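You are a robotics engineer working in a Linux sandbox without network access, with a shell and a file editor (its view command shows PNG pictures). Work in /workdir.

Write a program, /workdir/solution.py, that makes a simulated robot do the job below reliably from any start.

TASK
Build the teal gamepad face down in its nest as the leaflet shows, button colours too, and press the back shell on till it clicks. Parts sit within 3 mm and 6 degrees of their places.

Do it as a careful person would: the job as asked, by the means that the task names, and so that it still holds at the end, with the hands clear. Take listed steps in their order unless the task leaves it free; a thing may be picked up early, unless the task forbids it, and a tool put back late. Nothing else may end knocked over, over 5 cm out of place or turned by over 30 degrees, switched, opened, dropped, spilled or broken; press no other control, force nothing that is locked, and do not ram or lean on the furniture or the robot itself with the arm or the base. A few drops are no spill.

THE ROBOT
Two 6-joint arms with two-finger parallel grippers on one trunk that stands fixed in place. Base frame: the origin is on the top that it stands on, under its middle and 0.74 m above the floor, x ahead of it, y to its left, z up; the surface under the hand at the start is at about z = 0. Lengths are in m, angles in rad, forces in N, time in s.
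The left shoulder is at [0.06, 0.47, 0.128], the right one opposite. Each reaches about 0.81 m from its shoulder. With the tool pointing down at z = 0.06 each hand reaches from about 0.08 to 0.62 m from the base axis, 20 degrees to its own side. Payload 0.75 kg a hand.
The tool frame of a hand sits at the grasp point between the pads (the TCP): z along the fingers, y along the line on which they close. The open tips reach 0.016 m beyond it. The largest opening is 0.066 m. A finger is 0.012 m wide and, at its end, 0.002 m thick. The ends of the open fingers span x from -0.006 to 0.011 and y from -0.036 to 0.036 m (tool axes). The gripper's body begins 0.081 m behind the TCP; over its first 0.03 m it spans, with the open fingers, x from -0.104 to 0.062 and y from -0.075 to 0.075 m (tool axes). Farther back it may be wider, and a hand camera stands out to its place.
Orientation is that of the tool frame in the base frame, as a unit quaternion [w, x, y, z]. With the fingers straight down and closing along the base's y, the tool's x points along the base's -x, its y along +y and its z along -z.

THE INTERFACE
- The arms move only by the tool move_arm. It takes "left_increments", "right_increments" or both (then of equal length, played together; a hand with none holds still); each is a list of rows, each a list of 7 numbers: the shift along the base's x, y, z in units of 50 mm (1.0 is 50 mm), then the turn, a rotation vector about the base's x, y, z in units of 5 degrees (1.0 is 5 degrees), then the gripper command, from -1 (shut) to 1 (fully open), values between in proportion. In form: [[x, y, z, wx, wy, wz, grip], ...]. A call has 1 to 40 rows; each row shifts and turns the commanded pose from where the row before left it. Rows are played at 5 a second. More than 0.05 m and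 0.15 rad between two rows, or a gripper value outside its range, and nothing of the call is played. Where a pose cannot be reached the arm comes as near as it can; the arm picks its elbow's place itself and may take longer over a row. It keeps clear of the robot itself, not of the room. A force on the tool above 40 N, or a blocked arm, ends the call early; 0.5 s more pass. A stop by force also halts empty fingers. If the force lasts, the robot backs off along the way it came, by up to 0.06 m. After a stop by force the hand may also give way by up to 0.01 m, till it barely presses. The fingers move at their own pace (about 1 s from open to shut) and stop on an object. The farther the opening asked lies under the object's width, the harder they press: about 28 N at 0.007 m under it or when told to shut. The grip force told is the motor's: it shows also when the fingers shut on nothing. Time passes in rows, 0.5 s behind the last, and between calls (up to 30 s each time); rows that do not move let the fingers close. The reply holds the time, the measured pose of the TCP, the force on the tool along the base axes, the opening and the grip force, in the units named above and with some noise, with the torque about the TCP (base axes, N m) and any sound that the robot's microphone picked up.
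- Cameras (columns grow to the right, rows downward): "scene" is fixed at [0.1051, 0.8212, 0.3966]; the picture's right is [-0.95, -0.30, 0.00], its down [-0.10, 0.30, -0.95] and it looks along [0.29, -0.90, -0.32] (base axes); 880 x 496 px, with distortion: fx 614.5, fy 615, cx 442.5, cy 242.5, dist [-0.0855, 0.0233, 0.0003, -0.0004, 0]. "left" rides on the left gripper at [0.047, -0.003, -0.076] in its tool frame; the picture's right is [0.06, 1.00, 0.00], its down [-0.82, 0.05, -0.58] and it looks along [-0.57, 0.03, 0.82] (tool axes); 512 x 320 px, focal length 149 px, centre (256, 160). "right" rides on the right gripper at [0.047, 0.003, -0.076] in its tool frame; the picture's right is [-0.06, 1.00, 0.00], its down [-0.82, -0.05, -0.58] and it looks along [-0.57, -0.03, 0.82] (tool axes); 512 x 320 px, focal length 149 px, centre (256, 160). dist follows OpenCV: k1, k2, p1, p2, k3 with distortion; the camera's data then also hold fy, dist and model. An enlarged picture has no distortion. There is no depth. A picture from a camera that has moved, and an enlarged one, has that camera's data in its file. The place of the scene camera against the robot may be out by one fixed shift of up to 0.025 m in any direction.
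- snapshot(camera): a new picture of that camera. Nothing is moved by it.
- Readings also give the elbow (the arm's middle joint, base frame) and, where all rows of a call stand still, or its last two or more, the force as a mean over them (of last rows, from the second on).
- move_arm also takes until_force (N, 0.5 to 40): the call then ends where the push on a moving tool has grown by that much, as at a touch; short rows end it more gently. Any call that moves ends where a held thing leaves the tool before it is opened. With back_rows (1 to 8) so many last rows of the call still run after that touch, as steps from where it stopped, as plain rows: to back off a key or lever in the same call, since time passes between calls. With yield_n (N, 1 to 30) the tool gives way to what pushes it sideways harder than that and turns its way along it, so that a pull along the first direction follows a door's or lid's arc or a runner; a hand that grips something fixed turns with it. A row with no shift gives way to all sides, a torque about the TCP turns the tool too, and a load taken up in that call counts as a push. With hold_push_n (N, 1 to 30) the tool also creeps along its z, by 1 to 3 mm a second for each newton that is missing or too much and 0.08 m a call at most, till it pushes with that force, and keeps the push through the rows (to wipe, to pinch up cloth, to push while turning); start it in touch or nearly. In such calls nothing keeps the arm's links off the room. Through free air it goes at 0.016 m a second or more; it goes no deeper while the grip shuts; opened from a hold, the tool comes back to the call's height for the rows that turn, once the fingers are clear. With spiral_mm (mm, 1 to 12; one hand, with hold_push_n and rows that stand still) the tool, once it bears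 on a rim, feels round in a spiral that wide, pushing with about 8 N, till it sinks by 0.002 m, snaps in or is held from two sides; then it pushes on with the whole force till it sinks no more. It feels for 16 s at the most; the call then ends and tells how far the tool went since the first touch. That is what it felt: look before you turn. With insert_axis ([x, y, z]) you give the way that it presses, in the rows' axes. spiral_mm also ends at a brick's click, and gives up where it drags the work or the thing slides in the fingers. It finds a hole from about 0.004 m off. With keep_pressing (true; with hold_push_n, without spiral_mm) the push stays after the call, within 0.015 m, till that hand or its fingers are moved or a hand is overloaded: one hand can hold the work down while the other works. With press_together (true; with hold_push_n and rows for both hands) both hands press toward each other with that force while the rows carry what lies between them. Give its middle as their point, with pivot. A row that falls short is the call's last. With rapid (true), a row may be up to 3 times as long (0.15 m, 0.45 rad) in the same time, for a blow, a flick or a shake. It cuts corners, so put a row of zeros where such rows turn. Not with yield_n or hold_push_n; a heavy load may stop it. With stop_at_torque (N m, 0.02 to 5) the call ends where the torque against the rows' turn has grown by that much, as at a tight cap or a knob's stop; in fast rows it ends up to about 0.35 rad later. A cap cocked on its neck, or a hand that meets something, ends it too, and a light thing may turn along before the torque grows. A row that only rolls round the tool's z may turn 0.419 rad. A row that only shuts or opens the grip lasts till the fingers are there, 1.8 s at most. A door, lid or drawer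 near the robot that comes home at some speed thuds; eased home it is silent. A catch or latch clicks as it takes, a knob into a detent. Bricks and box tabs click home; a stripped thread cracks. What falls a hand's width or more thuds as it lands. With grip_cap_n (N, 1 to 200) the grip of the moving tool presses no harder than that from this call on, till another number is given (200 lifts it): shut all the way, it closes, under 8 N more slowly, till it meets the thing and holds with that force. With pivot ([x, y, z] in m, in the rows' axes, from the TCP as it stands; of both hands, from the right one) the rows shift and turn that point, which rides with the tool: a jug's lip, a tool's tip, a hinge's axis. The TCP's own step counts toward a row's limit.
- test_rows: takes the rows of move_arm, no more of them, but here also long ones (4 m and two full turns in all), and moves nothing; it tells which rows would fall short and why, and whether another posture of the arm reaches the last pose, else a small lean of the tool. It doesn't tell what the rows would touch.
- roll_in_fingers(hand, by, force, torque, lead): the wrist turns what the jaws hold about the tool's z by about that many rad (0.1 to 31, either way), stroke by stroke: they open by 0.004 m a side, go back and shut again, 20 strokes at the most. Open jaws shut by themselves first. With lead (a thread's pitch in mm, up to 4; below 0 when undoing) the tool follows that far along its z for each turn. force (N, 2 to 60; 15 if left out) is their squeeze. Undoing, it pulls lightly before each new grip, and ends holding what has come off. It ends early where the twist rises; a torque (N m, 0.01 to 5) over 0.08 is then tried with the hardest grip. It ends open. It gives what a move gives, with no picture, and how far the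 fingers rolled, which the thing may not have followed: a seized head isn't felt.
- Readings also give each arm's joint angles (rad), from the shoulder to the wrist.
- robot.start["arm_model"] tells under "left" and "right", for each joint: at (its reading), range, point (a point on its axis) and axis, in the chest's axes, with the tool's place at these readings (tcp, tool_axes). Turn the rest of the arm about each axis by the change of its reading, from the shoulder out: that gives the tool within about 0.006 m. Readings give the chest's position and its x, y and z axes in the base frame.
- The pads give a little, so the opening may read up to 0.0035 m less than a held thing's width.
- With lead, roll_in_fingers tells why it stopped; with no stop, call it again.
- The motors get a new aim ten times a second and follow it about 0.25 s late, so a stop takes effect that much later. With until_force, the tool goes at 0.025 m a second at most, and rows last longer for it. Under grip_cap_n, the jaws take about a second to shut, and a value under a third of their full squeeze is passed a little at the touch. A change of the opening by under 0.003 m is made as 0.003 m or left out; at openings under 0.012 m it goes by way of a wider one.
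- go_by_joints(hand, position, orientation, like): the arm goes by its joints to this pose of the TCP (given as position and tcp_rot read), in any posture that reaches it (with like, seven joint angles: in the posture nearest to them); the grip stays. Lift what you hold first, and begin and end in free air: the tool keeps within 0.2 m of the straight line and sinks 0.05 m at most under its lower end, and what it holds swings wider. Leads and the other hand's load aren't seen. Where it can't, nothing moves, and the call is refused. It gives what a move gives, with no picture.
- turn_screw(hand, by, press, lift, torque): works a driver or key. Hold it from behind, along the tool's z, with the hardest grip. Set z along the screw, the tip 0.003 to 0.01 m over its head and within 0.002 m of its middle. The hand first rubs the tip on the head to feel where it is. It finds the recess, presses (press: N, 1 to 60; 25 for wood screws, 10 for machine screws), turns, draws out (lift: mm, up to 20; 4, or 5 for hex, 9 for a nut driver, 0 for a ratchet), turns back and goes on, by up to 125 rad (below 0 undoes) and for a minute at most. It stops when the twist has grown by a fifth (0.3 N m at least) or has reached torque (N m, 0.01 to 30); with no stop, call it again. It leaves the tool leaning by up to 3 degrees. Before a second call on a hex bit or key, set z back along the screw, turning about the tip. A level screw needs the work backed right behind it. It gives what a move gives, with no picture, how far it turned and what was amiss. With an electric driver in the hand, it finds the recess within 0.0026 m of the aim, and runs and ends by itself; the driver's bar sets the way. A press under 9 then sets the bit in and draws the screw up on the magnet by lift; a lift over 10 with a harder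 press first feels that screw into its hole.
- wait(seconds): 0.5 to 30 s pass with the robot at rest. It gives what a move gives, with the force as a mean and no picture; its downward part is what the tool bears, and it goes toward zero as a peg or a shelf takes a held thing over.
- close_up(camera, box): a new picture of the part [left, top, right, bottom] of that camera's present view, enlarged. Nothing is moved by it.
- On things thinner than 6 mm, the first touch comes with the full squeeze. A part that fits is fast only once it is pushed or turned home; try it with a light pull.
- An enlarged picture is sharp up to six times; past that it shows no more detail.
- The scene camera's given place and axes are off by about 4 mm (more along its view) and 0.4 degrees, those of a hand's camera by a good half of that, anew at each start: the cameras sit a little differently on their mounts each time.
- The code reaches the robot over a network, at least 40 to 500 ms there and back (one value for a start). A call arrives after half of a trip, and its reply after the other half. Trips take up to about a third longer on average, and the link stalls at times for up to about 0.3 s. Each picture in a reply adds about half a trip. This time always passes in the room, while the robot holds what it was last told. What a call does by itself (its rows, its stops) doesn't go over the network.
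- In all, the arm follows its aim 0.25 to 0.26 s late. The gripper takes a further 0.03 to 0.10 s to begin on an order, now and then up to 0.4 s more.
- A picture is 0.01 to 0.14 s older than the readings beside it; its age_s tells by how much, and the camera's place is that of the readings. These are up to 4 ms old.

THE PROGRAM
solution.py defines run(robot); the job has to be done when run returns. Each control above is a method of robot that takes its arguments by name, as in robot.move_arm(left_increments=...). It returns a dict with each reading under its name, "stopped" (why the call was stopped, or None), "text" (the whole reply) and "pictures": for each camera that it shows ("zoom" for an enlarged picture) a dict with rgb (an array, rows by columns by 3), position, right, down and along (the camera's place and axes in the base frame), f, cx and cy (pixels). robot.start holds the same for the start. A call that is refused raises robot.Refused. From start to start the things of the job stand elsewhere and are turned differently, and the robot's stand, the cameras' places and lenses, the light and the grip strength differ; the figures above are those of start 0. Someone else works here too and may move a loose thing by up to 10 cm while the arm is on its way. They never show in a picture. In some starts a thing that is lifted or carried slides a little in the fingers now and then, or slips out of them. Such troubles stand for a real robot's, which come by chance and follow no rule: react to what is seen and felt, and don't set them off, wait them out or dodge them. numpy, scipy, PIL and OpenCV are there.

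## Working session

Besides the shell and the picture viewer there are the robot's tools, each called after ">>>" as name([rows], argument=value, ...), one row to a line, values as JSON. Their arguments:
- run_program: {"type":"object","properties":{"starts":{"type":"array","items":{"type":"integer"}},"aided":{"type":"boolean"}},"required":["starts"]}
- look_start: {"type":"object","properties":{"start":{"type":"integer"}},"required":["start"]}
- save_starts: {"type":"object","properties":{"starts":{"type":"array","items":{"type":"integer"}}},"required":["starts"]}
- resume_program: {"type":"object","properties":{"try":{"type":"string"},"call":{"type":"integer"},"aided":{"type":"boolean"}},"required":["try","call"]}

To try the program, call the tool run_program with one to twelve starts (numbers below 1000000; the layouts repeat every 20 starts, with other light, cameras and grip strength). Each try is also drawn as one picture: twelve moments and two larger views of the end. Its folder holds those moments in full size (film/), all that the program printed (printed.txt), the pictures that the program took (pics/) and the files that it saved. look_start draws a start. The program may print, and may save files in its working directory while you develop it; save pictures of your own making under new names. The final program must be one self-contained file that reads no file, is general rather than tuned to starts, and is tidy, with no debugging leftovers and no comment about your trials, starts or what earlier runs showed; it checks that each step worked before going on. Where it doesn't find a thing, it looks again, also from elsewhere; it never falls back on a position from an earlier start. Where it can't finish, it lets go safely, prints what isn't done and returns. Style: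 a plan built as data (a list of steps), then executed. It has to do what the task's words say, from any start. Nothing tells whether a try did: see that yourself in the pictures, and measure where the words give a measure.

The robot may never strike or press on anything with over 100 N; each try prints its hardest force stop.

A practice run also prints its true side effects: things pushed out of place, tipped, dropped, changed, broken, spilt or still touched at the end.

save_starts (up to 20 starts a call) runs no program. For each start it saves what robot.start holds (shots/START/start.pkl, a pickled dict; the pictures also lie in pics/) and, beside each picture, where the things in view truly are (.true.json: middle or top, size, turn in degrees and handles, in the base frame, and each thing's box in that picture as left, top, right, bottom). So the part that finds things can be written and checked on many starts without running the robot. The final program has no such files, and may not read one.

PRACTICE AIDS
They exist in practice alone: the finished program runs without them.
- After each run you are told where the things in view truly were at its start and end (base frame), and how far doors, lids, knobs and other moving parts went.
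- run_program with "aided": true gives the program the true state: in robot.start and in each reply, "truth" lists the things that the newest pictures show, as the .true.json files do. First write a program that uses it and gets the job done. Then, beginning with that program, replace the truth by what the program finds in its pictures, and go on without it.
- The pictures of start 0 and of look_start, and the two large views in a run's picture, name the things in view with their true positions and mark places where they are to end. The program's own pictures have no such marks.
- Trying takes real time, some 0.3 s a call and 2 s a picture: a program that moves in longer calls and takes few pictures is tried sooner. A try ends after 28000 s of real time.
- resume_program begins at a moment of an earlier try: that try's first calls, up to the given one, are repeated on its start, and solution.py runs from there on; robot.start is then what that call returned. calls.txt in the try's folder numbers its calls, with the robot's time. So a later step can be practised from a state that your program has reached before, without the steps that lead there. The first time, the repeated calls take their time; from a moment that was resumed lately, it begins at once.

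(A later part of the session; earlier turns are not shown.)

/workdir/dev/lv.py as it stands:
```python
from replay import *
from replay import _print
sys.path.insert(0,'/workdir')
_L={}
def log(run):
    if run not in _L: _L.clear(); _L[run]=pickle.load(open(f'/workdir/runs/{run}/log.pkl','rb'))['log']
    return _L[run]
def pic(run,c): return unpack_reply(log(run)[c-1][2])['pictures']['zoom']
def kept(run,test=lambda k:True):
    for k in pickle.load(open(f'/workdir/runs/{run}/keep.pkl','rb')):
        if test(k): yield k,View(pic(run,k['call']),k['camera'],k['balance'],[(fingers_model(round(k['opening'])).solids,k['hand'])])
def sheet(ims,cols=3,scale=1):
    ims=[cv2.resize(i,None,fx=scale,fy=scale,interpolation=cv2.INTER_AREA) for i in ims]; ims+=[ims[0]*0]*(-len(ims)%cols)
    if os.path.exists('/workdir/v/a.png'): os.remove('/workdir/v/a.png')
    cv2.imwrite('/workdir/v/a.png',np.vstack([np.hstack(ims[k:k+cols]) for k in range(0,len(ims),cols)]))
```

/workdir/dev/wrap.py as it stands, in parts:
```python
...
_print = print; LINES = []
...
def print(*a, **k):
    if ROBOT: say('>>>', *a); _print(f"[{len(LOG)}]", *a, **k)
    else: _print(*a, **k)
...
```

```bash
cd /workdir; for s in 20 23 33; do grep -n "leaflet" runs/018_start$s/dev.txt; done; cat runs/018_start33/dev.txt | cut -c1-200 | head -220
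```

```text
2:[39 68s] >>> The leaflet shows: {'far': 'red', 'left': 'yellow', 'near': 'blue', 'right': 'green'}
2:[38 68s] >>> The leaflet shows: {'far': 'red', 'left': 'yellow', 'near': 'blue', 'right': 'green'}
2:[39 74s] >>> The leaflet shows: {'far': 'red', 'left': 'yellow', 'near': 'blue', 'right': 'green'}
[32 58s] shell [300.4  51.5   0. ] tilt 0.0 yaw 0.4
[39 74s] >>> The leaflet shows: {'far': 'red', 'left': 'yellow', 'near': 'blue', 'right': 'green'}
[71 185s] survey red button:0.95 yellow button:0.86 green button:0.97 blue button:0.85 cross:0.66 left pad:0.88 left motor:0.76 right pad:0.88 right motor:0.76 main board:0.79 battery:0.95 back shell:
[71 185s] ===== red button
[74 193s] located [423.9 -32.4   6.9] tilt 0.6 yaw 1.4 s0.86
[74 193s] plan left final c2.9 w14 o26.0 pick az 136 lean 15 put az -165 lean 15 q3 1.68
[78 207s]   pick q1.00 n58 [1.8 1.3 0.2 3.8 3.6 0.6] 
[81 213s]   down pick left -0.0 [-1.1  0.4 -0.   0.2  0.2 -0. ] 18.0/0.8/-1 9.2/0.3/4 -0.0/1.1/-1
[83 216s]   grip 12.5
[87 228s]   see_shell q0.98 n217 [-0.   0.2  0.7  0.2  0.8  0.2] 
[90 232s]   measure_load q0.87 n52 [-0.   0.  -0.2  0.  -3.8 -0.3] 
[97 241s]   down insert left 0.2 [-0.6 -0.5  0.2 -0.1 -0.  -0.1] 17.6/1.4/2 12.3/0.8/3 9.3/0.5/4 7.7/0.7/4 5.7/0.3/3 4.4/0.1/5 0.2/0.8/3
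[101 248s]   see_shell q0.99 n372 [ 0.  -0.3  0.8  0.   0.4 -0.2] 
[102 248s]   check q0.92 n60 [-0.4 -0.7 -0.7 -0.7  0.4  3.3] across 0.2 along 1.0
[102 248s] ===== yellow button
[105 258s] located [441.4  22.9   4.4] tilt 78.6 yaw 17.5 s0.81
[105 258s] plan left RELAY [255. -54.  11.] c29.6 w14 o26.0 pick az 3 lean -21 put az -87 lean -21 q3 1.36
[109 271s]   pick q0.86 n84 [-0.1  0.8  1.9  0.9  1.1  0.9] 
[113 278s]   down pick left -0.4 [-0.7  1.6 -0.4  0.4  0.3 -0.1] 15.8/0.9/2 9.1/2.1/2 2.7/1.1/1 -0.4/1.7/-2
[115 280s]   grip 12.5
[119 288s]   measure_load q0.88 n61 [-0.1  0.   0.9 -0.3 -0.3 -0.2] 
[125 296s]   down set_down left 0.6 [-0.6 -0.3  0.6 -0.3  0.   0.1] 15.0/1.3/3 10.3/1.5/4 7.3/0.2/3 3.9/0.6/3 0.8/0.6/3 0.6/0.7/7
[129 302s] located [254.5 -54.1  11.1] tilt 79.9 yaw -107.9 s0.85
[129 302s] plan right final c8.4 w14 o26.0 pick az 93 lean -50 put az -86 lean 30 q3 1.13
[133 314s]   pick q0.76 n79 [-1.9 -0.4  0.9  0.9  1.1 -0. ] 
[137 320s]   down pick left 0.5 [ 0.3 -0.2  0.5  0.1  0.  -0. ] 12.4/1.4/3 5.3/0.7/3 1.6/0.6/2 0.5/0.4/4
[139 323s]   grip 12.5
[144 338s]   see_shell q0.98 n186 [ 0.7 -0.2  0.5 -0.4  0.1  0.2] 
[145 338s]   measure_load q0.94 n28 [-0.3 -0.   0.1 -0.1  0.  -0.4] 
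[151 346s]   down insert left -0.5 [-0.4  1.  -0.5 -0.1  0.3  0. ] 14.0/0.4/4 8.6/1.0/2 6.0/1.1/2 5.1/1.0/4 1.4/1.0/4 -0.5/1.1/4
[155 356s]   see_shell q0.99 n196 [-0.5 -0.1 -0.1 -0.3 -0.2 -0.2] 
[156 356s]   check q0.96 n48 [-0.   0.7 -0.9  0.5 -0.1 -2.3] across 0.4 along 1.1
[156 356s] ===== blue button
[158 362s] located [442.3 -86.1   5.9] tilt 79.4 yaw 0.6 s0.77
[158 362s] plan right RELAY [210. -54.  11.] c32.4 w14 o26.0 pick az -176 lean 6 put az 94 lean 6 q3 1.59
[161 368s]   pick q0.78 n106 [ 0.6  0.1  0.6 -0.8  0.4 -0. ] 
[166 375s]   down pick left -0.8 [-0.6 -0.2 -0.8 -0.1 -0.2  0.1] 10.7/1.4/2 7.6/1.8/3 2.8/0.7/3 2.0/0.2/-0 -0.8/0.6/3
[168 378s]   grip 12.5
[172 387s]   measure_load q0.90 n79 [ 0.2  0.2 -0.1 -0.1 -0.2 -1.1] 
[179 396s]   down set_down left 2.5 [ 0.3  0.7  2.3  0.3 -0.1  0.1] 13.9/0.2/3 7.0/0.7/3 6.6/0.6/4 4.1/0.1/3 2.7/0.1/10 2.5/0.5/18
[183 402s] located [209.7 -53.4  12.7] tilt 79.4 yaw -74.7 s0.85
[183 402s] plan right final c7.7 w14 o26.0 pick az 93 lean -54 put az -137 lean 25 q3 1.15
[186 410s]   pick q0.93 n61 [ 0.7 -0.4 -1.4 -6.6 -0.8 -1.3] 
[190 419s]   down pick left -0.3 [ 0.5 -0.2 -0.3 -0.1  0.2 -0.2] 23.4/0.7/-5 6.0/2.0/2 3.4/2.0/3 -0.3/0.5/2
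[192 422s]   grip 12.5
[197 441s]   see_shell q0.96 n215 [ 0.  -0.  -0.1 -0.5  0.1  0.1] 
[200 445s]   measure_load q1.00 n27 [-0.4 -0.   2.1 -0.  -0.3 -0.2] 
[206 453s]   down insert left -1.7 [ 1.2  1.3 -1.7  0.5 -0.1 -0. ] 13.7/1.8/4 8.3/1.2/-1 6.4/0.6/-2 5.1/1.2/6 3.6/2.0/4 -1.7/1.8/3
[210 463s]   see_shell q1.00 n186 [ 0.1  0.2 -0.3 -0.  -0.   0.1] 
[211 463s]   check q0.98 n48 [ 0.4  0.3 -0.7  0.6 -0.1  2.7] across 0.4 along 0.7
[211 463s] ===== green button
[213 466s] located [378.6 -46.5   6.3] tilt 0.1 yaw 2.1 s0.78
[213 466s] plan left final c3.3 w14 o26.0 pick az -58 lean -10 put az -90 lean -10 q3 1.71
[217 478s]   pick q0.81 n89 [ 1.6  0.5 -0.3  0.4 -0.2 -0.4] 
[223 485s]   down pick left -0.5 [-0.1  1.4 -0.5  0.5  0.3  0.1] 8.4/0.8/3 3.2/0.3/3 5.6/0.6/-0 5.1/1.5/-0 2.6/1.0/0 -0.5/1.4/3
[225 488s]   grip 12.5
[229 495s]   see_shell q0.97 n185 [-0.1  0.5  0.2  0.1  0.2 -0. ] 
[230 495s]   measure_load q0.63 n69 [-0.1  0.2  1.4 -0.1 -0.4  0.2] 
[230 495s]   measure_load q0.63 n69 [-0.2  0.2  1.5 -0.2 -0.5  0.1] 
[238 506s]   down insert left 2.2 [ 0.2 -1.5  1.2 -0.2 -0.5  0.1] 14.5/1.0/1 9.5/0.9/3 8.2/1.7/3 6.5/1.5/4 5.0/1.7/9 3.5/2.2/12 2.2/2.3/14
[243 512s]   see_shell q0.98 n286 [-0.4 -0.6  0.3  0.1  0.2 -0.1] 
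[244 512s]   check q0.92 n50 [ 0.3 -1.  -1.  -1.3  0.1  6. ] across 0.3 along 1.3
[244 512s] ===== cross
[250 527s] not confirmed [182. 189.  14.]
[258 542s] located [183.  189.2   6.3] tilt 2.3 yaw 5.7 s0.71
[258 542s] plan left final c2.3 w30 o42.0 pick az -69 lean -15 put az 15 lean -15 q3 1.22
[261 551s]   pick q0.87 n129 [ 0.4  0.  -0.9  0.1 -2.4  0.2] 
[266 558s]   down pick left -0.8 [ 0.1  0.5 -0.8  0.   0.3  0. ] 14.2/0.5/5 5.4/0.4/4 2.0/0.4/4 1.2/0.2/5 -0.8/0.5/4
[268 560s]   grip 28.5
[270 563s]   measure_load q0.75 n108 [-0.2  0.1 -0.1 -0.2  0.4  0.5] 
[270 563s]   measure_load q0.76 n108 [-0.2  0.1 -0.  -0.4  0.3  0.3] 
[270 563s] plan left final c3.1 w30 o42.0 pick - put az -142 lean -15 q3 1.21
[270 563s]   turn [185.2 188.2  33.3] tilt 0.5 yaw -16.9
[273 569s]   see_shell q0.89 n217 [ 1.9 -0.6  0.4  0.   0.6  0. ] 
[274 569s]   measure_load q0.58 n108 [-0.1  0.1  0.  -0.2  0.1  0.6] 
[274 569s]   measure_load q0.59 n108 [-0.1  0.1  0.  -0.3  0.1  0.4] 
[283 580s]   down insert left 4.1 [ 0.2 -1.6  3.8 -0.4 -0.2  0.3] 14.4/1.3/3 12.6/1.3/-0 10.6/0.5/2 9.3/0.3/3 7.7/1.4/4 6.3/1.0/11 5.0/0.9/10 4.1/1.6/11
[285 583s]   see_shell q0.91 n200 [-0.3 -0.1  0.5  0.3  0.6  0. ] 
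[286 583s]   measure_load q0.56 n108 [ 0.5 -0.1 -0.1  0.2  3.  -0.6] 
[286 583s]   measure_load q0.57 n108 [ 0.6 -0.1 -0.2  0.2  3.4 -0.2] 
[294 594s]   down insert left 0.3 [-0.5 -0.2  0.3 -0.4 -0.1  0.1] 17.1/1.5/3 10.2/0.8/3 7.6/0.3/2 6.0/0.0/4 3.0/0.4/3 1.2/0.7/10 0.3/0.6/12
[298 600s]   see_shell q1.00 n225 [-0.5 -0.1  0.7  0.2  0.6  0. ] 
[299 600s]   check q0.96 n98 [-0.4 -0.4 -1.1  0.1  0.2  1.6] across 0.1 along 1.3
[299 600s] ===== left pad
[301 604s] located [251.4 300.5  15.2] tilt 1.2 yaw 0.8 s0.88
[301 604s] plan left final c2.4 w35 o47.0 pick az -44 lean 15 put az -180 lean 15 q3 1.76
[304 611s]   pick q1.00 n104 [ 0.2 -0.6  1.1  0.5 -0.6  0. ] 
[307 616s]   down pick left 0.5 [-0.5  1.1  0.5  0.2  0.3  0.1] 9.4/1.6/4 4.3/0.0/4 0.5/1.2/1
[309 618s]   grip 33.3
[314 636s]   see_shell q0.98 n107 [-0.4  0.8  0.2  0.7  0.8  0.2] 
[315 636s]   measure_load q0.64 n95 [ 0.8  0.1  1.3 -0.2  0.4 -0.5] 
[315 636s]   measure_load q0.65 n94 [ 0.8  0.1  1.3 -0.2  0.3 -0.3] 
[321 644s]   down insert left 0.6 [ 0.3 -0.   0.6 -0.2  0.3 -0.1] 15.6/0.6/-0 10.3/0.6/2 8.1/0.6/3 6.7/0.2/3 3.4/0.7/3 0.6/0.3/5
[325 651s]   see_shell q0.99 n236 [-0.8 -0.7  1.   0.3  0.7 -0.3] 
[326 651s]   check q0.80 n120 [-0.  -0.1 -0.7 -0.8  0.7  0. ] across 0.3 along 0.6
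[326 651s] ===== right pad
[328 654s] located [252.9 240.7  15.3] tilt 1.0 yaw -0.7 s0.88
[328 654s] plan left final c2.7 w35 o47.0 pick az -46 lean -5 put az 0 lean -5 q3 1.19
[331 662s]   pick q0.93 n124 [-0.8  0.  -0.3  0.4 -0.8 -0.1] 
[335 667s]   down pick left -0.1 [-0.   0.3 -0.1 -0.3 -0.2 -0.2] 8.8/0.9/4 3.9/0.6/4 1.5/0.4/4 -0.1/0.3/3
[337 670s]   grip 33.3
[341 677s]   see_shell q0.96 n192 [ 1.6 -0.3  0.9  0.5 -0.1  0. ] 
[342 677s]   measure_load q0.57 n110 [ 0.4  0.1  0.1 -1.1 -0.3  1.4] 
[342 677s]   measure_load q0.55 n110 [ 0.3  0.1  0.2 -1.7 -0.3  0.8] 
[351 689s]   down insert left 0.6 [ 0.6 -0.1  0.6 -0.4 -0.1  0.1] 16.4/0.3/-1 12.6/0.4/2 11.2/1.1/-1 7.6/0.9/3 4.4/1.0/4 2.9/0.7/2 1.0/0.6/5 0.6/0.6/11
[355 694s]   see_shell q0.95 n261 [-0.2  0.5  0.5  0.7 -0.2  0.1] 
[356 694s]   check q0.85 n120 [ 1.4 -0.5 -0.4  0.2 -0.3  0.5] across 1.1 along 1.1
[356 694s] ===== left motor
[358 703s] located [121.9  27.7   0.6] tilt 0.5 yaw -11.3 s0.82
[358 703s] plan left final c4.3 w22 o34.0 pick az 49 lean 25 put az 60 lean 25 q3 2.00
[358 703s] >>> Trouble: no free way for the left hand.
[360 708s]   see_shell q0.87 n258 [-0.9  0.1  0.7  0.5  0.7 -0. ] 
[360 708s] ===== left motor
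[362 711s] located [121.6  27.5   0.6] tilt 0.5 yaw -11.6 s0.82
[362 711s] plan left final c4.4 w22 o34.0 pick az 48 lean 25 put az 60 lean 25 q3 2.00
[362 711s] >>> Trouble: no free way for the left hand.
[364 716s]   see_shell q0.88 n262 [-0.2 -0.1  0.7  0.5  0.7 -0. ] 
[364 716s] ===== left motor
[366 720s] located [122.   27.7   0.5] tilt 0.5 yaw -11.0 s0.83
[366 720s] plan left final c5.8 w22 o34.0 pick az 49 lean 25 put az 60 lean 25 q3 2.00
[366 720s] >>> Trouble: no free way for the left hand.
[368 725s]   see_shell q0.91 n264 [ 0.2 -0.1  0.7  0.5  0.8 -0. ] 
[368 725s] ===== left motor
[370 728s] located [121.9  27.5   0.5] tilt 0.2 yaw -11.0 s0.81
[370 728s] plan left RELAY [195.  90.   6.] c3.9 w22 o34.0 pick az 19 lean 25 put az -60 lean 25 q3 1.39
[370 728s] >>> Trouble: no free way for the left hand.
[372 734s]   see_shell q0.91 n263 [-0.   0.1  0.7  0.5  0.7  0. ] 
[372 734s] ===== left motor
[374 737s] located [121.6  27.7   0.4] tilt 0.5 yaw -11.5 s0.82
[374 737s] plan left final c4.5 w22 o34.0 pick az 48 lean 25 put az 60 lean 25 q3 2.00
[374 737s] >>> Trouble: no free way for the left hand.
[376 742s]   see_shell q0.90 n263 [-0.1  0.1  0.5  0.5  0.8 -0. ] 
[376 742s] ===== left motor
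[378 745s] located [122.   27.6   0.6] tilt 0.5 yaw -11.8 s0.81
[378 745s] plan left RELAY [210.  60.   6.] c3.4 w22 o34.0 pick az 3 lean 25 put az -30 lean 25 q3 1.29
[378 745s] >>> Trouble: no free way for the left hand.
[380 750s]   see_shell q0.89 n264 [-0.  -0.1  0.6  0.5  0.8  0. ] 
[380 750s] ===== left motor
[382 754s] located [121.8  27.5   0.7] tilt 0.6 yaw -11.6 s0.83
[382 754s] plan left final c5.3 w22 o34.0 pick az 33 lean 24 put az 45 lean 25 q3 1.90
[382 754s] >>> Trouble: no free way for the left hand.
[384 759s]   see_shell q0.91 n264 [-0.1  0.1  0.3  0.5  0.7  0. ] 
[384 759s] ===== left motor
[386 762s] located [121.7  27.7   0.4] tilt 0.5 yaw -11.5 s0.81
[386 762s] plan right RELAY [210.  60.   6.] c4.7 w22 o34.0 pick az 3 lean 30 put az -30 lean 30 q3 1.14
[390 777s]   pick q0.72 n165 [-1.3  1.9  0.9 -1.1 -1.  -0.3] 
[394 783s]   down pick left 0.3 [-0.7 -0.1  0.3 -0.1 -0.1  0.1] 15.7/0.7/1 6.1/0.5/4 2.0/0.9/3 0.3/0.7/3
[396 786s]   grip 20.5
[400 792s]   measure_load q0.72 n155 [ 0.  -0.1  0.2  0.2 -0.4 -0.1] 
[400 792s]   measure_load q0.70 n155 [ 0.2 -0.1  0.4 -0.3  0.7  0.7] 
[408 802s]   down set_down left 2.0 [ 0.6  1.7  2.   0.5  0.7 -1. ] 13.7/0.8/3 7.3/0.3/2 5.5/0.2/2 3.7/0.5/2 2.3/0.9/6 2.0/1.2/9 2.0/1.4/11
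[412 813s] located [210.3  60.8   7.7] tilt 0.9 yaw -44.8 s0.69
[412 813s] plan left final c1.2 w22 o34.0 pick az -135 lean -4 put az -90 lean -5 q3 1.86
[416 827s]   pick q0.83 n244 [ 0.7 -0.  -0.6 -1.1  0.6 -1.1] 
[421 834s]   down pick left -0.8 [-0.4  0.8 -0.8  0.1  0.1  0. ] 15.5/1.2/3 6.7/0.7/3 3.0/0.5/4 1.4/1.1/1 -0.8/0.8/3
[423 837s]   grip 20.5
[427 844s]   see_shell q0.85 n128 [ 0.2 -0.  -0.   0.4  0.2  0.1] 
[428 844s]   measure_load q0.80 n212 [ 0.5  0.2  0.  -0.3 -0.3  0.4] 
[428 844s]   measure_load q0.79 n212 [ 0.5  0.2  0.  -0.3 -0.3  0.4] 
[436 854s]   down insert left 0.3 [ 0.5 -0.9 -0.1 -0.4  0.1  0.3] 15.5/0.4/4 11.3/0.4/4 9.7/1.2/2 7.6/1.5/6 6.0/0.4/7 4.7/0.5/11 0.3/0.9/9
[440 860s]   see_shell q1.00 n198 [ 0.  -0.4 -0.6  0.4  0.   0. ] 
[441 860s]   check q0.75 n212 [ 0.2 -0.3  0.9 -1.6 -0.4  0.7] across 0.6 along -0.7
[441 860s] ===== right motor
[443 864s] located [297.7 -84.5   6.7] tilt 1.7 yaw 0.4 s0.78
[443 864s] plan right final c0.5 w22 o34.0 pick az 60 lean 2 put az 60 lean -0 q3 1.32
[447 876s]   pick q0.73 n240 [-2.4  0.5  0.8  1.8 -0.1  0.9] 
[451 882s]   down pick left 0.3 [-0.1  0.1  0.3  0.1 -0.  -0.1] 11.9/1.7/4 6.5/0.6/3 2.5/0.3/4 0.3/0.1/2
[453 885s]   grip 20.5
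[457 891s]   see_shell q0.95 n167 [ 0.5 -0.4  0.3 -0.   0.  -0.1] 
[458 891s]   measure_load q0.75 n196 [-0.4 -0.   0.1 -0.   0.  -0.6] 
[458 891s]   measure_load q0.75 n196 [-0.4 -0.   0.1 -0.   0.  -0.6] 
[465 901s]   down insert left 0.6 [-0.1  0.5  0.6  0.4 -0.3  0.1] 16.1/1.2/3 12.0/0.2/-1 7.9/1.2/3 6.3/0.9/3 3.1/0.6/3 1.9/0.6/9 0.6/0.5/7
[469 908s]   see_shell q1.00 n219 [ 0.  -0.2 -0.2 -0.2 -0.2 -0. ] 
[470 908s]   check q0.83 n206 [ 0.   0.1  1.3  1.2 -0.9 -1. ] across 0.6 along -1.1
[470 908s] ===== main board
[472 911s] located [ 380.8 -133.5   32.1] tilt 0.3 yaw 0.3 s0.83
[472 911s] plan right final c1.0 w34.6 o46.6 pick az 90 lean -10 put az 90 lean -10 q3 1.04
[474 915s]   pick q0.89 n255 [ 0.   0.   0.3  0.2 -0.9  0.1] 
[479 922s]   down pick left -0.2 [-0.1  0.5 -0.2 -0.  -0.   0. ] 16.0/0.7/4 7.0/0.9/3 2.9/0.2/4 1.2/0.8/4 -0.2/0.5/4
[481 925s]   grip 33.8
[485 932s]   see_shell q1.00 n142 [-0.1  0.1  0.3  0.   0.1  0.2] 
[488 936s]   measure_load q0.74 n216 [-0.3 -0.5  0.5 -0.2 -0.  -0.9] 
[488 936s]   measure_load q0.74 n216 [-0.3 -0.5  0.5 -0.3 -0.  -0.9] 
[495 945s]   down insert left 0.6 [ 0.5  0.5  0.6  0.2 -0.1 -0.2] 17.7/1.4/3 16.4/2.4/1 9.6/0.5/2 7.4/0.6/3 3.4/0.4/3 0.7/0.2/7 0.6/0.7/7
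[499 951s]   see_shell q0.99 n192 [ 0.2  0.4 -0.  -0.1  0.  -0.1] 
[500 951s]   check q0.88 n246 [-0.4  0.2 -0.7 -0.4 -1.2  0. ] across 0.4 along 0.6
[500 951s] ===== battery
[502 955s] located [ 295.9 -163.6    6.4] tilt 0.7 yaw 0.4 s0.83
[502 955s] plan right final c1.0 w30 o42.0 pick az 90 lean -10 put az 90 lean -10 q3 1.03
[505 959s]   pick q0.77 n171 [ 0.2 -0.5  0.6 -0.4  0.4  0. ] 
[510 966s]   down pick left 0.4 [ 0.7  0.6  0.4  0.1 -0.1 -0.1] 10.3/1.0/3 3.7/1.1/2 2.7/1.1/4 0.7/0.1/4 0.4/0.9/-0
[512 968s]   grip 29.0
[516 977s]   see_shell q0.95 n103 [ 0.  -0.   0.1 -0.1 -0.1  0. ] 
[518 979s]   measure_load q0.70 n154 [-0.8 -0.2  0.2 -0.  -0.6 -0.2] 
[518 979s]   measure_load q0.69 n153 [-0.8 -0.2  0.2  0.1 -0.6 -0.3] 
[525 988s]   down insert left 4.6 [ 3.1  1.1  4.6  0.6 -0.5  0.1] 13.1/1.4/2 9.5/0.6/2 7.6/1.1/-1 5.6/1.3/0 5.0/2.0/4 4.6/3.1/11
[528 993s]   see_shell q0.93 n117 [-0.4  0.1 -0.   0.   0.2  0.1] 
[530 995s]   measure_load q0.63 n153 [ 0.   0.  -0.1  0.2  0.1 -0.1] 
[530 995s]   measure_load q0.70 n152 [ -2.5  -0.1   1.2   0.6 -21.1   0.1] 
[538 1006s]   down insert left 1.2 [1.  0.2 1.3 0.3 0.2 0. ] 12.8/0.7/2 10.0/1.5/1 5.9/1.0/0 1.8/1.0/3 1.5/0.8/3 1.2/0.9/7 1.2/1.0/8
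[542 1012s]   see_shell q0.97 n186 [ 0.3 -0.3 -0.1 -0.1 -0.  -0.1] 
[543 1012s]   check q0.92 n146 [ 0.4 -0.7  1.1 -0.6  0.  -0. ] across 0.4 along -1.3
[543 1012s] ===== back shell
[546 1020s] located [385.6 245.7   7.2] tilt 1.0 yaw 0.5 s0.86
[546 1020s] plan left final c0.9 w58.3 o66.0 pick az -89 lean 1 put az -90 lean -0 q3 1.39
[549 1024s]   pick q0.91 n171 [0.1 0.9 1.3 0.1 0.  0.1] 
[554 1032s]   down pick left 0.5 [-0.4 -0.2  0.5  0.1  0.1  0.1] 16.6/1.2/4 6.7/0.3/3 2.7/0.1/4 1.3/0.3/2 0.5/0.5/3
[556 1034s]   grip 57.0
[560 1043s]   see_shell q0.96 n99 [-0.3 -0.2  1.4 -0.2  0.4  0. ] 
[562 1046s]   measure_load q0.81 n155 [ 0.6  0.2  0.5  0.1 -0.   0. ] 
[573 1059s]   down insert left 0.4 [ 0.7 -0.7  0.1 -0.1 -0.4 -0. ] 16.3/0.7/-2 14.7/1.9/-1 12.9/0.8/-0 10.7/0.7/4 7.3/0.9/2 4.3/0.5/4 2.4/0.4/7 1.6/0.5/9 1.0/0.6/8 0.4/0.8/10
[577 1066s]   see_shell q0.66 n56 [-0.1 -0.2 -2.5 -0.   0.1 -0.7] 
[578 1066s]   check q0.76 n217 [ 0.4 -1.1  3.4  0.4  0.   0.7] across 3.1 along -2.0
[580 1073s]   see_shell q0.38 n48 [ 0.7 -0.2 -2.  -0.1 -0.1  0.2] 
[581 1073s]   check q0.82 n217 [ 2.4 -1.   1.3  1.   1.4  0.7] across 3.2 along -1.3
[583 1079s]   see_shell q0.61 n82 [-1.8 -0.7 -0.5 -0.3  0.2 -0.5] 
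[584 1079s]   check q0.80 n216 [ 2.7 -0.9  0.6  0.5 -0.3  1.1] across 2.9 along 1.0
[586 1084s]   see_shell q0.91 n74 [ 2.3  0.7 -2.3  0.1  0.2  1.3] 
[587 1084s]   check q0.68 n219 [-1.2 -1.7  3.  -0.3  1.   0.1] across 3.5 along -1.7
[587 1084s] >>> Trouble: the back shell does not sit right.
```

```bash
cd /workdir/dev; cat > q1.py <<'E'
from lv import *
from replay import _print
ims=[]
for run,c in (('018_start20',39),('018_start23',38),('018_start33',39)):
    L=log(run)
    cs=[k for k in range(c-6,c+1) if L[k-1][0]=='close_up'][-2:]
    for k in cs:
        im=pic(run,k)['rgb'][...,::-1].copy(); _print(run,k,im.shape); ims.append(cv2.resize(im,(512,320)))
sheet(ims,2)
E
python3 q1.py; cat replay.py
```

```text
018_start20 37 (320, 512, 3)
018_start20 39 (320, 512, 3)
018_start23 36 (320, 512, 3)
018_start23 38 (320, 512, 3)
018_start33 37 (320, 512, 3)
018_start33 39 (320, 512, 3)
"""replay.py RUN [experiment.py]: run the present sources against a logged try"""
import glob,pickle,sys,os
run_dir=os.path.abspath(sys.argv[1]) if __name__=='__main__' else None
for _f in sorted(glob.glob('/workdir/src/p*.py'))+['/workdir/dev/wrap.py']+([os.path.abspath(a) for a in sys.argv[2:]] if __name__=='__main__' else []): exec(compile(open(_f).read(),_f,'exec'))
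class Replay:
    class Refused(Exception): pass
    def __init__(s,d):
        L=pickle.load(open(d+'/log.pkl','rb')); s.start=unpack_reply(L['start']); s.log=L['log']; s.i=0
    def __getattr__(s,name):
        def call(**k):
            if s.i>=len(s.log) or s.log[s.i][0]!=name: raise SystemExit(f'replay diverges at {s.i+1}: {name}')
            s.i+=1; return unpack_reply(s.log[s.i-1][2])
        return call
if __name__=='__main__':
    SAVE=False; rp='/tmp/rp/'+os.path.basename(run_dir); os.makedirs(rp,exist_ok=True); os.chdir(rp); os.system('rm -rf dbg'); run(Replay(run_dir))
```

View /workdir/v/a.png

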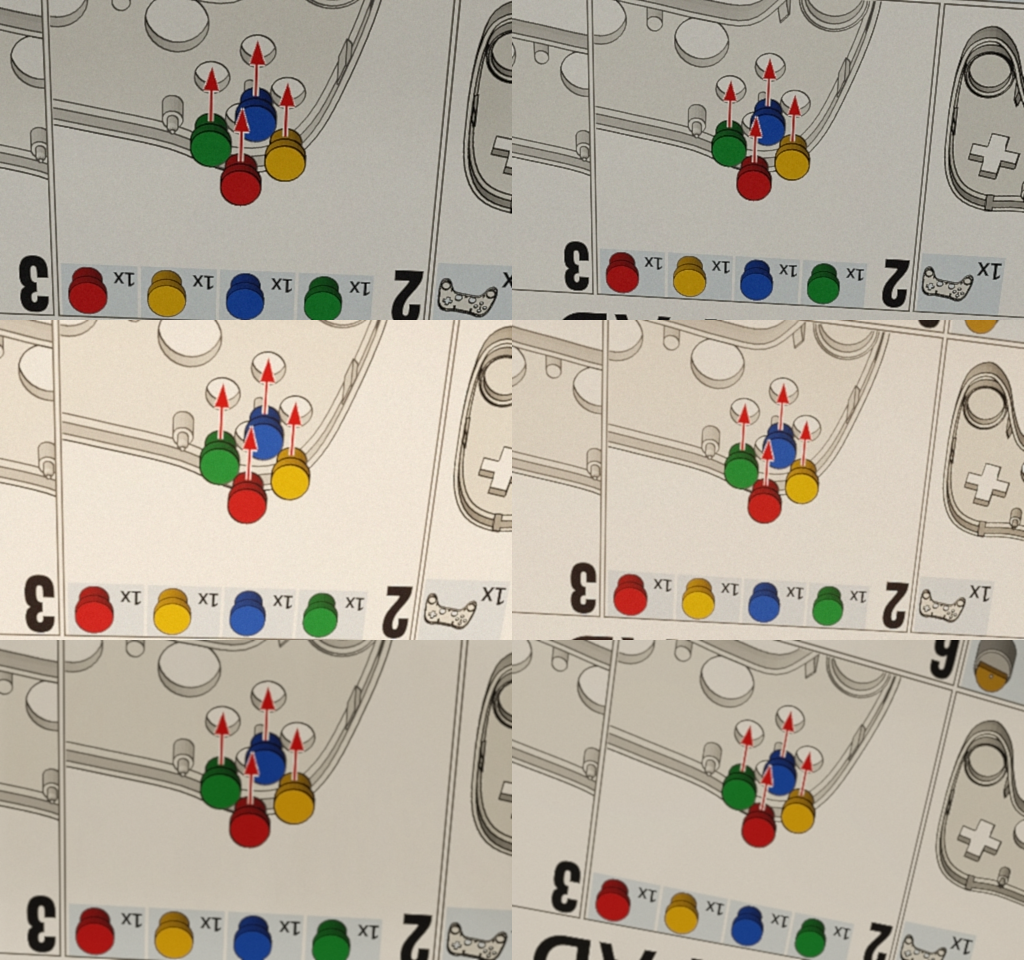

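```bash
cd /workdir; grep -h -r "leaflet shows" runs/*/printed.txt | cut -c1-120 | sort | uniq -c | head -20; sed -n '220,260p' runs/018_start33/dev.txt | cut -c1-220; echo; grep -n "=====\|>>>" runs/018_start20/dev.txt | cut -c1-150
```

```text
      4 The leaflet shows: {'far': 'red', 'left': 'yellow', 'near': 'blue', 'right': 'green'}
      1 [38] The leaflet shows: {'far': 'red', 'left': 'yellow', 'near': 'blue', 'right': 'green'}
      2 [39] The leaflet shows: {'far': 'red', 'left': 'yellow', 'near': 'blue', 'right': 'green'}
[587 1084s] >>> Trouble: the back shell does not sit right.
[589 1087s]   see_shell q0.33 n205 [ 0.8 -0.7  0.   0.1  0.  -0.3] 
[592 1091s]   see_shell q0.38 n209 [-0.4 -3.7 -0.1 -0.1  0.   0.1] 
[593 1091s] ===== back shell
[595 1095s] located [301.5  48.   36.9] tilt 0.8 yaw 0.3 s0.78
[595 1095s] plan left final c1.3 w58.3 o66.0 pick az -90 lean 1 put az -89 lean -0 q3 1.39
[597 1099s]   pick q0.81 n166 [0.6 0.9 1.4 0.2 0.1 0.4] 
[604 1108s]   down pick left -0.5 [-0.1  0.4 -0.5  0.1 -0.  -0.1] 26.4/1.2/3 12.2/0.6/3 5.3/0.3/3 0.8/0.4/3 1.5/0.8/-1 1.2/0.3/0 -0.5/0.4/3
[606 1111s]   grip 57.0
[609 1116s]   see_shell q0.97 n103 [ 0.1 -0.7  1.4 -0.2  0.3 -0.1] 
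[611 1118s]   measure_load q0.81 n157 [ 0.3  0.1  0.7  0.4 -0.1  0.1] 
[621 1132s]   down insert left 0.4 [0.3 0.2 0.2 0.1 0.  0.2] 16.7/1.3/0 14.5/0.6/0 11.6/1.4/3 11.2/1.5/-2 8.6/1.4/-3 5.9/1.0/3 2.7/0.5/3 1.6/0.6/7 0.4/0.5/9
[625 1138s]   see_shell q0.79 n95 [-1.   0.8 -2.3 -0.2  0.3 -0.5] 
[626 1138s]   check q0.75 n218 [ 0.8 -1.2  3.2  0.5 -0.2  0.6] across 3.1 along -1.7
[628 1145s]   see_shell q0.28 n71 [ 2.7 -3.2  0.2  0.   0.  -0.7] 
[629 1145s]   check q0.79 n216 [ 2.8 -1.2  1.5  0.8  1.4  0.5] across 3.6 along -1.6
[631 1151s]   see_shell q0.54 n82 [-0.   0.1 -1.8  0.1  0.3  0.3] 
[632 1151s]   check q0.82 n217 [ 1.5 -1.3  2.1  0.1 -0.5  0.3] across 2.7 along -0.5
[634 1157s]   see_shell q0.90 n58 [ 1.4  0.  -1.2  0.1  0.1  0.4] 
[635 1157s]   check q0.66 n218 [-1.3 -1.9  2.  -0.2  1.1  0. ] across 3.2 along -0.9
[635 1157s] >>> Trouble: the back shell does not sit right.
[637 1159s]   see_shell q0.35 n208 [-0.1 -1.2 -0.2  0.  -0.  -0.5] 
[640 1163s]   see_shell q0.43 n208 [-0.7 -3.7  0.5 -0.1  0.1  0.5] 
[641 1163s] ===== back shell
[643 1167s] located [301.4  48.1  36.9] tilt 0.8 yaw 0.3 s0.80
[643 1167s] plan left final c1.5 w58.3 o66.0 pick az -90 lean -4 put az -89 lean -5 q3 1.48
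[645 1171s]   pick q0.84 n174 [0.8 1.2 1.3 0.3 0.4 0.4] 
[650 1178s]   down pick left 0.1 [ 0.3 -0.1  0.1 -0.   0.   0.1] 16.9/1.4/4 6.7/1.3/2 3.6/0.6/1 2.0/0.2/4 0.1/0.4/4
[652 1180s]   grip 57.0
[655 1185s]   see_shell q0.95 n96 [-0.2 -1.   1.1 -0.2  0.3 -0.2] 
[657 1188s]   measure_load q0.78 n159 [ 0.3  0.1  0.7  0.5 -0.2  0. ] 
[657 1188s]   measure_load q0.78 n159 [ 0.3  0.1  0.7  0.6 -0.2  0. ] 
[667 1200s]   down insert left 0.6 [ 0.2 -0.2  0.5 -0.4  0.  -0.2] 19.5/0.7/3 13.3/0.6/4 11.0/0.4/-2 7.8/0.3/4 5.1/0.6/3 2.5/0.7/7 1.4/0.5/8 1.1/0.4/10 0.6/0.2/9
[671 1206s]   see_shell q0.62 n66 [-1.  -0.5 -1.7 -0.2  0.1 -0.8] 
[672 1206s]   check q0.76 n217 [ 0.9 -0.9  2.6  0.5  0.1  0.8] across 2.8 along -1.4
[674 1213s]   see_shell q0.36 n69 [ 0.3 -4.6 -0.8  0.  -0.  -0.6] 
[675 1213s]   check q0.81 n216 [ 2.8 -0.7  1.4  0.8  1.3  0.7] across 3.5 along -1.3
[677 1219s]   see_shell q0.62 n104 [-1.4  1.2 -0.1  0.1  0.2  0.9] 
[678 1219s]   check q0.80 n215 [ 2.7 -2.   0.4  0.1 -0.3 -0.2] across 3.0 along 1.4
[680 1225s]   see_shell q0.46 n66 [ 2.4 -0.3 -1.5  0.1  0.1  0.4] 
[681 1225s]   check q0.72 n218 [ 1.3 -2.3  0.6 -0.2  1.2 -0. ] across 2.9 along -0.2

2:[39 68s] >>> The leaflet shows: {'far': 'red', 'left': 'yellow', 'near': 'blue', 'right': 'green'}
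4:[71 174s] ===== red button
29:[159 297s] ===== yellow button
40:[192 356s] ===== blue button
52:[220 394s] ===== green button
63:[251 448s] ===== cross
82:[292 502s] ===== left pad
93:[323 546s] ===== right pad
105:[353 596s] ===== left motor
117:[398 677s] ===== right motor
129:[428 728s] ===== main board
141:[549 971s] >>> Trouble: the right arm was stopped in row 3 (right hand): the arm was blocked (upper arm on something outside).
143:[552 978s] ===== main board
145:[554 985s] >>> Trouble: the right arm was stopped in row 10 (right hand): the arm was blocked (upper arm on something outside).
147:[557 991s] ===== main board
149:[559 998s] >>> Trouble: the right arm was stopped in row 10 (right hand): the arm was blocked (upper arm on something outside).
151:[562 1004s] ===== main board
153:[564 1010s] >>> Trouble: the right arm was stopped in row 10 (right hand): the arm was blocked (upper arm on something outside).
155:[567 1017s] ===== main board
157:[569 1023s] >>> Trouble: the right arm was stopped in row 10 (right hand): the arm was blocked (upper arm on something outside).
159:[572 1029s] ===== main board
161:[574 1036s] >>> Trouble: the right arm was stopped in row 10 (right hand): the arm was blocked (upper arm on something outside).
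163:[577 1042s] ===== main board
165:[579 1049s] >>> Trouble: the right arm was stopped in row 10 (right hand): the arm was blocked (upper arm on something outside).
167:[582 1055s] ===== main board
169:[584 1062s] >>> Trouble: the right arm was stopped in row 10 (right hand): the arm was blocked (upper arm on something outside).
170:[584 1062s] >>> Not done: install main board; install battery; install back shell; press home back shell
171:[585 1064s] >>> sim 1064 real 1283 cpu 202
```

```bash
cd /workdir; awk '/===== main board/{f=1} f' runs/018_start20/dev.txt | head -50 | cut -c1-200;  grep -n "=====\|>>>" runs/018_start23/dev.txt | cut -c1-150
```

```text
[428 728s] ===== main board
[434 742s] not confirmed [ 477. -119.   11.]
[472 820s] not confirmed [ 486. -115.   13.]
[526 928s] located [ 492.3 -112.5   20.3] tilt 55.2 yaw 18.2 s0.61
[526 928s] plan right RELAY [ 148. -293.   20.] c20.8 w54.6 o66.0 pick az -162 lean 5 put az 78 lean 5 q3 2.51
[528 936s]   pick q0.68 n236 [ 1.8  0.3 -1.3 -0.3 -2.2 -0. ] 
[533 944s]   down pick left -1.3 [-0.7 -1.2 -1.3 -0.1  0.2 -0.1] 12.0/1.2/-1 9.7/1.2/3 4.5/0.5/3 2.8/2.3/-0 -1.3/1.4/-0
[535 947s]   grip 53.5
[539 957s]   measure_load q0.59 n184 [-3.1 -0.   0.6 -0.2  4.7 -0.2] 
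[539 957s]   measure_load q0.57 n184 [-3.2 -0.1  0.8 -0.2  5.3 -0.2] 
[546 966s]   down set_down left 0.5 [ 1.   2.2  0.1  0.4  0.1 -0.4] 21.2/1.8/-1 9.9/1.7/3 5.8/0.4/4 3.6/0.3/4 1.0/1.9/8 0.5/2.2/9
[549 971s] STOPPED stopped in row 3 (right hand): the arm was blocked (upper arm on something outside); the commanded pose is now the measured one
[549 971s] >>> Trouble: the right arm was stopped in row 3 (right hand): the arm was blocked (upper arm on something outside).
[552 978s]   see_shell q1.00 n257 [ 0.7 -0.1  0.   0.2 -0.3  0. ] 
[552 978s] ===== main board
[554 985s] STOPPED stopped in row 10 (right hand): the arm was blocked (upper arm on something outside); the commanded pose is now the measured one
[554 985s] >>> Trouble: the right arm was stopped in row 10 (right hand): the arm was blocked (upper arm on something outside).
[557 991s]   see_shell q1.00 n249 [-0.1  0.3 -0.1  0.2 -0.3  0. ] 
[557 991s] ===== main board
[559 998s] STOPPED stopped in row 10 (right hand): the arm was blocked (upper arm on something outside); the commanded pose is now the measured one
[559 998s] >>> Trouble: the right arm was stopped in row 10 (right hand): the arm was blocked (upper arm on something outside).
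[562 1004s]   see_shell q1.00 n250 [ 0.2  0.2 -0.2  0.2 -0.2  0. ] 
[562 1004s] ===== main board
[564 1010s] STOPPED stopped in row 10 (right hand): the arm was blocked (upper arm on something outside); the commanded pose is now the measured one
[564 1010s] >>> Trouble: the right arm was stopped in row 10 (right hand): the arm was blocked (upper arm on something outside).
[567 1017s]   see_shell q1.00 n253 [-0.2 -0.3 -0.2  0.2 -0.2 -0. ] 
[567 1017s] ===== main board
[569 1023s] STOPPED stopped in row 10 (right hand): the arm was blocked (upper arm on something outside); the commanded pose is now the measured one
[569 1023s] >>> Trouble: the right arm was stopped in row 10 (right hand): the arm was blocked (upper arm on something outside).
[572 1029s]   see_shell q1.00 n253 [-0.  -0.2 -0.2  0.1 -0.2 -0. ] 
[572 1029s] ===== main board
[574 1036s] STOPPED stopped in row 10 (right hand): the arm was blocked (upper arm on something outside); the commanded pose is now the measured one
[574 1036s] >>> Trouble: the right arm was stopped in row 10 (right hand): the arm was blocked (upper arm on something outside).
[577 1042s]   see_shell q1.00 n256 [ 0.2  0.1 -0.2  0.1 -0.2 -0. ] 
[577 1042s] ===== main board
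[579 1049s] STOPPED stopped in row 10 (right hand): the arm was blocked (upper arm on something outside); the commanded pose is now the measured one
[579 1049s] >>> Trouble: the right arm was stopped in row 10 (right hand): the arm was blocked (upper arm on something outside).
[582 1055s]   see_shell q1.00 n255 [-0.1  0.  -0.3  0.1 -0.2  0. ] 
[582 1055s] ===== main board
[584 1062s] STOPPED stopped in row 10 (right hand): the arm was blocked (upper arm on something outside); the commanded pose is now the measured one
[584 1062s] >>> Trouble: the right arm was stopped in row 10 (right hand): the arm was blocked (upper arm on something outside).
[584 1062s] >>> Not done: install main board; install battery; install back shell; press home back shell
[585 1064s] >>> sim 1064 real 1283 cpu 202
2:[38 68s] >>> The leaflet shows: {'far': 'red', 'left': 'yellow', 'near': 'blue', 'right': 'green'}
4:[67 166s] ===== red button
16:[96 208s] ===== yellow button
28:[124 251s] ===== blue button
40:[153 297s] ===== green button
49:[173 348s] >>> Trouble: the green button has shifted in the fingers.
54:[188 374s] ===== green button
67:[233 473s] ===== cross
85:[282 545s] ===== left pad
97:[314 600s] ===== right pad
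109:[346 650s] ===== left motor
121:[378 696s] ===== right motor
133:[409 746s] ===== main board
145:[439 785s] ===== battery
157:[470 840s] ===== back shell
174:[513 911s] >>> Trouble: the back shell does not sit right.
177:[519 918s] ===== back shell
195:[562 988s] >>> Trouble: the back shell does not sit right.
198:[568 994s] ===== back shell
200:[574 1004s] >>> Trouble: the back shell is not to be found.
201:[574 1004s] ===== back shell
202:[574 1004s] >>> Trouble: the back shell is not to be found.
203:[574 1004s] ===== back shell
204:[574 1004s] >>> Trouble: the back shell is not to be found.
205:[574 1004s] ===== back shell
206:[574 1004s] >>> Trouble: the back shell is not to be found.
207:[574 1004s] ===== back shell
208:[574 1004s] >>> Trouble: the back shell is not to be found.
209:[574 1004s] ===== back shell
210:[574 1004s] >>> Trouble: the back shell is not to be found.
211:[574 1004s] >>> Not done: install back shell; press home back shell
212:[575 1023s] >>> sim 1023 real 1330 cpu 190
```

```bash
cd /workdir; grep -H -r "leaflet shows" runs/*/printed.txt | cut -c1-60; python3 - <<'E'
import json
for s in range(20):
    T=json.load(open(f'shots/{s}/pics/000_scene.true.json'))
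    if s==0: print(T.keys()); print([ (t['name']) for t in T['things']])
    for t in T['things']:
        if 'leaflet' in t['name']: print(s,t)
E
```

```text
runs/014_start0/printed.txt:The leaflet shows: {'far': 'red'
runs/014_start1/printed.txt:The leaflet shows: {'far': 'red'
runs/015_start3/printed.txt:The leaflet shows: {'far': 'red'
runs/015_start8/printed.txt:The leaflet shows: {'far': 'red'
runs/018_start20/printed.txt:[39] The leaflet shows: {'far':
runs/018_start23/printed.txt:[38] The leaflet shows: {'far':
runs/018_start33/printed.txt:[39] The leaflet shows: {'far':
dict_keys(['time_s', 'things'])
['red pad button', 'yellow pad button', 'blue pad button', 'green pad button', 'direction cross', 'contact pad', 'contact pad', 'main board', 'flat battery', 'upright rumble motor', 'upright rumble motor', 'teal back shell', 'front shell', 'grey work board', 'teal gamepad leaflet', 'blue jack plug']
0 {'name': 'teal gamepad leaflet', 'centre': [0.615, 0.05, 0.133], 'size': [0.42, 0.193, 0.265], 'yaw': -90.0, 'tilt': 0, 'foot_top_z': [0.0, 0.265], 'box': [137, 124, 393, 389]}
1 {'name': 'teal gamepad leaflet', 'centre': [0.614, 0.029, 0.133], 'size': [0.42, 0.193, 0.265], 'yaw': -89.0, 'tilt': 0, 'foot_top_z': [0.0, 0.265], 'box': [343, -22, 657, 164]}
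2 {'name': 'teal gamepad leaflet', 'centre': [0.571, -0.105, 0.133], 'size': [0.42, 0.193, 0.265], 'yaw': -90.0, 'tilt': 0, 'foot_top_z': [0.0, 0.265], 'box': [434, -23, 775, 276]}
3 {'name': 'teal gamepad leaflet', 'centre': [0.617, -0.057, 0.133], 'size': [0.42, 0.193, 0.265], 'yaw': -90.0, 'tilt': 0, 'foot_top_z': [0.0, 0.265], 'box': [415, 33, 649, 221]}
4 {'name': 'teal gamepad leaflet', 'centre': [0.621, -0.005, 0.133], 'size': [0.42, 0.193, 0.265], 'yaw': -91.0, 'tilt': 0, 'foot_top_z': [0.0, 0.265], 'box': [423, -23, 755, 194]}
5 {'name': 'teal gamepad leaflet', 'centre': [0.622, -0.082, 0.133], 'size': [0.42, 0.193, 0.265], 'yaw': -89.0, 'tilt': 0, 'foot_top_z': [0.0, 0.265], 'box': [343, -23, 671, 144]}
6 {'name': 'teal gamepad leaflet', 'centre': [0.565, 0.0, 0.133], 'size': [0.42, 0.193, 0.265], 'yaw': -90.0, 'tilt': 0, 'foot_top_z': [0.0, 0.265], 'box': [306, -20, 585, 171]}
7 {'name': 'teal gamepad leaflet', 'centre': [0.615, -0.05, 0.133], 'size': [0.42, 0.193, 0.265], 'yaw': -90.0, 'tilt': 0, 'foot_top_z': [0.0, 0.265], 'box': [414, -23, 735, 187]}
8 {'name': 'teal gamepad leaflet', 'centre': [0.615, 0.0, 0.133], 'size': [0.42, 0.193, 0.265], 'yaw': -90.0, 'tilt': 0, 'foot_top_z': [0.0, 0.265], 'box': [122, 118, 381, 379]}
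9 {'name': 'teal gamepad leaflet', 'centre': [0.619, 0.05, 0.133], 'size': [0.42, 0.193, 0.265], 'yaw': -89.0, 'tilt': 0, 'foot_top_z': [0.0, 0.265], 'box': [27, 82, 351, 394]}
10 {'name': 'teal gamepad leaflet', 'centre': [0.6, -0.007, 0.133], 'size': [0.42, 0.193, 0.265], 'yaw': -91.0, 'tilt': 0, 'foot_top_z': [0.0, 0.265], 'box': [521, -23, 812, 310]}
11 {'name': 'teal gamepad leaflet', 'centre': [0.615, -0.05, 0.133], 'size': [0.42, 0.193, 0.265], 'yaw': -90.0, 'tilt': 0, 'foot_top_z': [0.0, 0.265], 'box': [479, 110, 760, 358]}
12 {'name': 'teal gamepad leaflet', 'centre': [0.614, -0.08, 0.133], 'size': [0.42, 0.193, 0.265], 'yaw': -93.0, 'tilt': 0, 'foot_top_z': [0.0, 0.265], 'box': [132, 69, 408, 357]}
13 {'name': 'teal gamepad leaflet', 'centre': [0.567, 0.071, 0.133], 'size': [0.42, 0.193, 0.265], 'yaw': -89.0, 'tilt': 0, 'foot_top_z': [0.0, 0.265], 'box': [537, 45, 778, 370]}
14 {'name': 'teal gamepad leaflet', 'centre': [0.567, -0.038, 0.133], 'size': [0.42, 0.193, 0.265], 'yaw': -91.0, 'tilt': 0, 'foot_top_z': [0.0, 0.265], 'box': [380, -23, 689, 162]}
15 {'name': 'teal gamepad leaflet', 'centre': [0.565, -0.1, 0.133], 'size': [0.42, 0.193, 0.265], 'yaw': -90.0, 'tilt': 0, 'foot_top_z': [0.0, 0.265], 'box': [307, -23, 587, 159]}
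16 {'name': 'teal gamepad leaflet', 'centre': [0.618, -0.069, 0.133], 'size': [0.42, 0.193, 0.265], 'yaw': -91.0, 'tilt': 0, 'foot_top_z': [0.0, 0.265], 'box': [378, -23, 683, 199]}
17 {'name': 'teal gamepad leaflet', 'centre': [0.615, -0.1, 0.133], 'size': [0.42, 0.193, 0.265], 'yaw': -90.0, 'tilt': 0, 'foot_top_z': [0.0, 0.265], 'box': [434, -23, 772, 260]}
18 {'name': 'teal gamepad leaflet', 'centre': [0.621, -0.101, 0.133], 'size': [0.42, 0.193, 0.265], 'yaw': -91.0, 'tilt': 0, 'foot_top_z': [0.0, 0.265], 'box': [397, -23, 729, 145]}
19 {'name': 'teal gamepad leaflet', 'centre': [0.563, -0.119, 0.133], 'size': [0.42, 0.193, 0.265], 'yaw': -90.0, 'tilt': 0, 'foot_top_z': [0.0, 0.265], 'box': [209, 83, 470, 318]}
```

```bash
cd /workdir; rm -f v/a.png; python3 - <<'E'
import json,cv2,numpy as np
ims=[]
for s in range(20):
    T=json.load(open(f'shots/{s}/pics/000_scene.true.json'))
    im=cv2.imread(f'shots/{s}/pics/000_scene.png')
    b=[t for t in T['things'] if 'leaflet' in t['name']][0]['box']
    l,t,r,bt=max(0,b[0]),max(0,b[1]),b[2],b[3]
    c=im[t:bt,l:r]; k=min(320/c.shape[1],260/c.shape[0]); c=cv2.resize(c,None,fx=k,fy=k,interpolation=cv2.INTER_CUBIC)
    o=np.zeros((260,320,3),np.uint8); o[:c.shape[0],:c.shape[1]]=c[:260,:320]; cv2.putText(o,str(s),(3,14),0,.5,(0,255,255)); ims.append(o)
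cv2.imwrite('v/a.png',np.vstack([np.hstack(ims[k:k+5]) for k in range(0,20,5)]))
E
```

```text
(no output)
```

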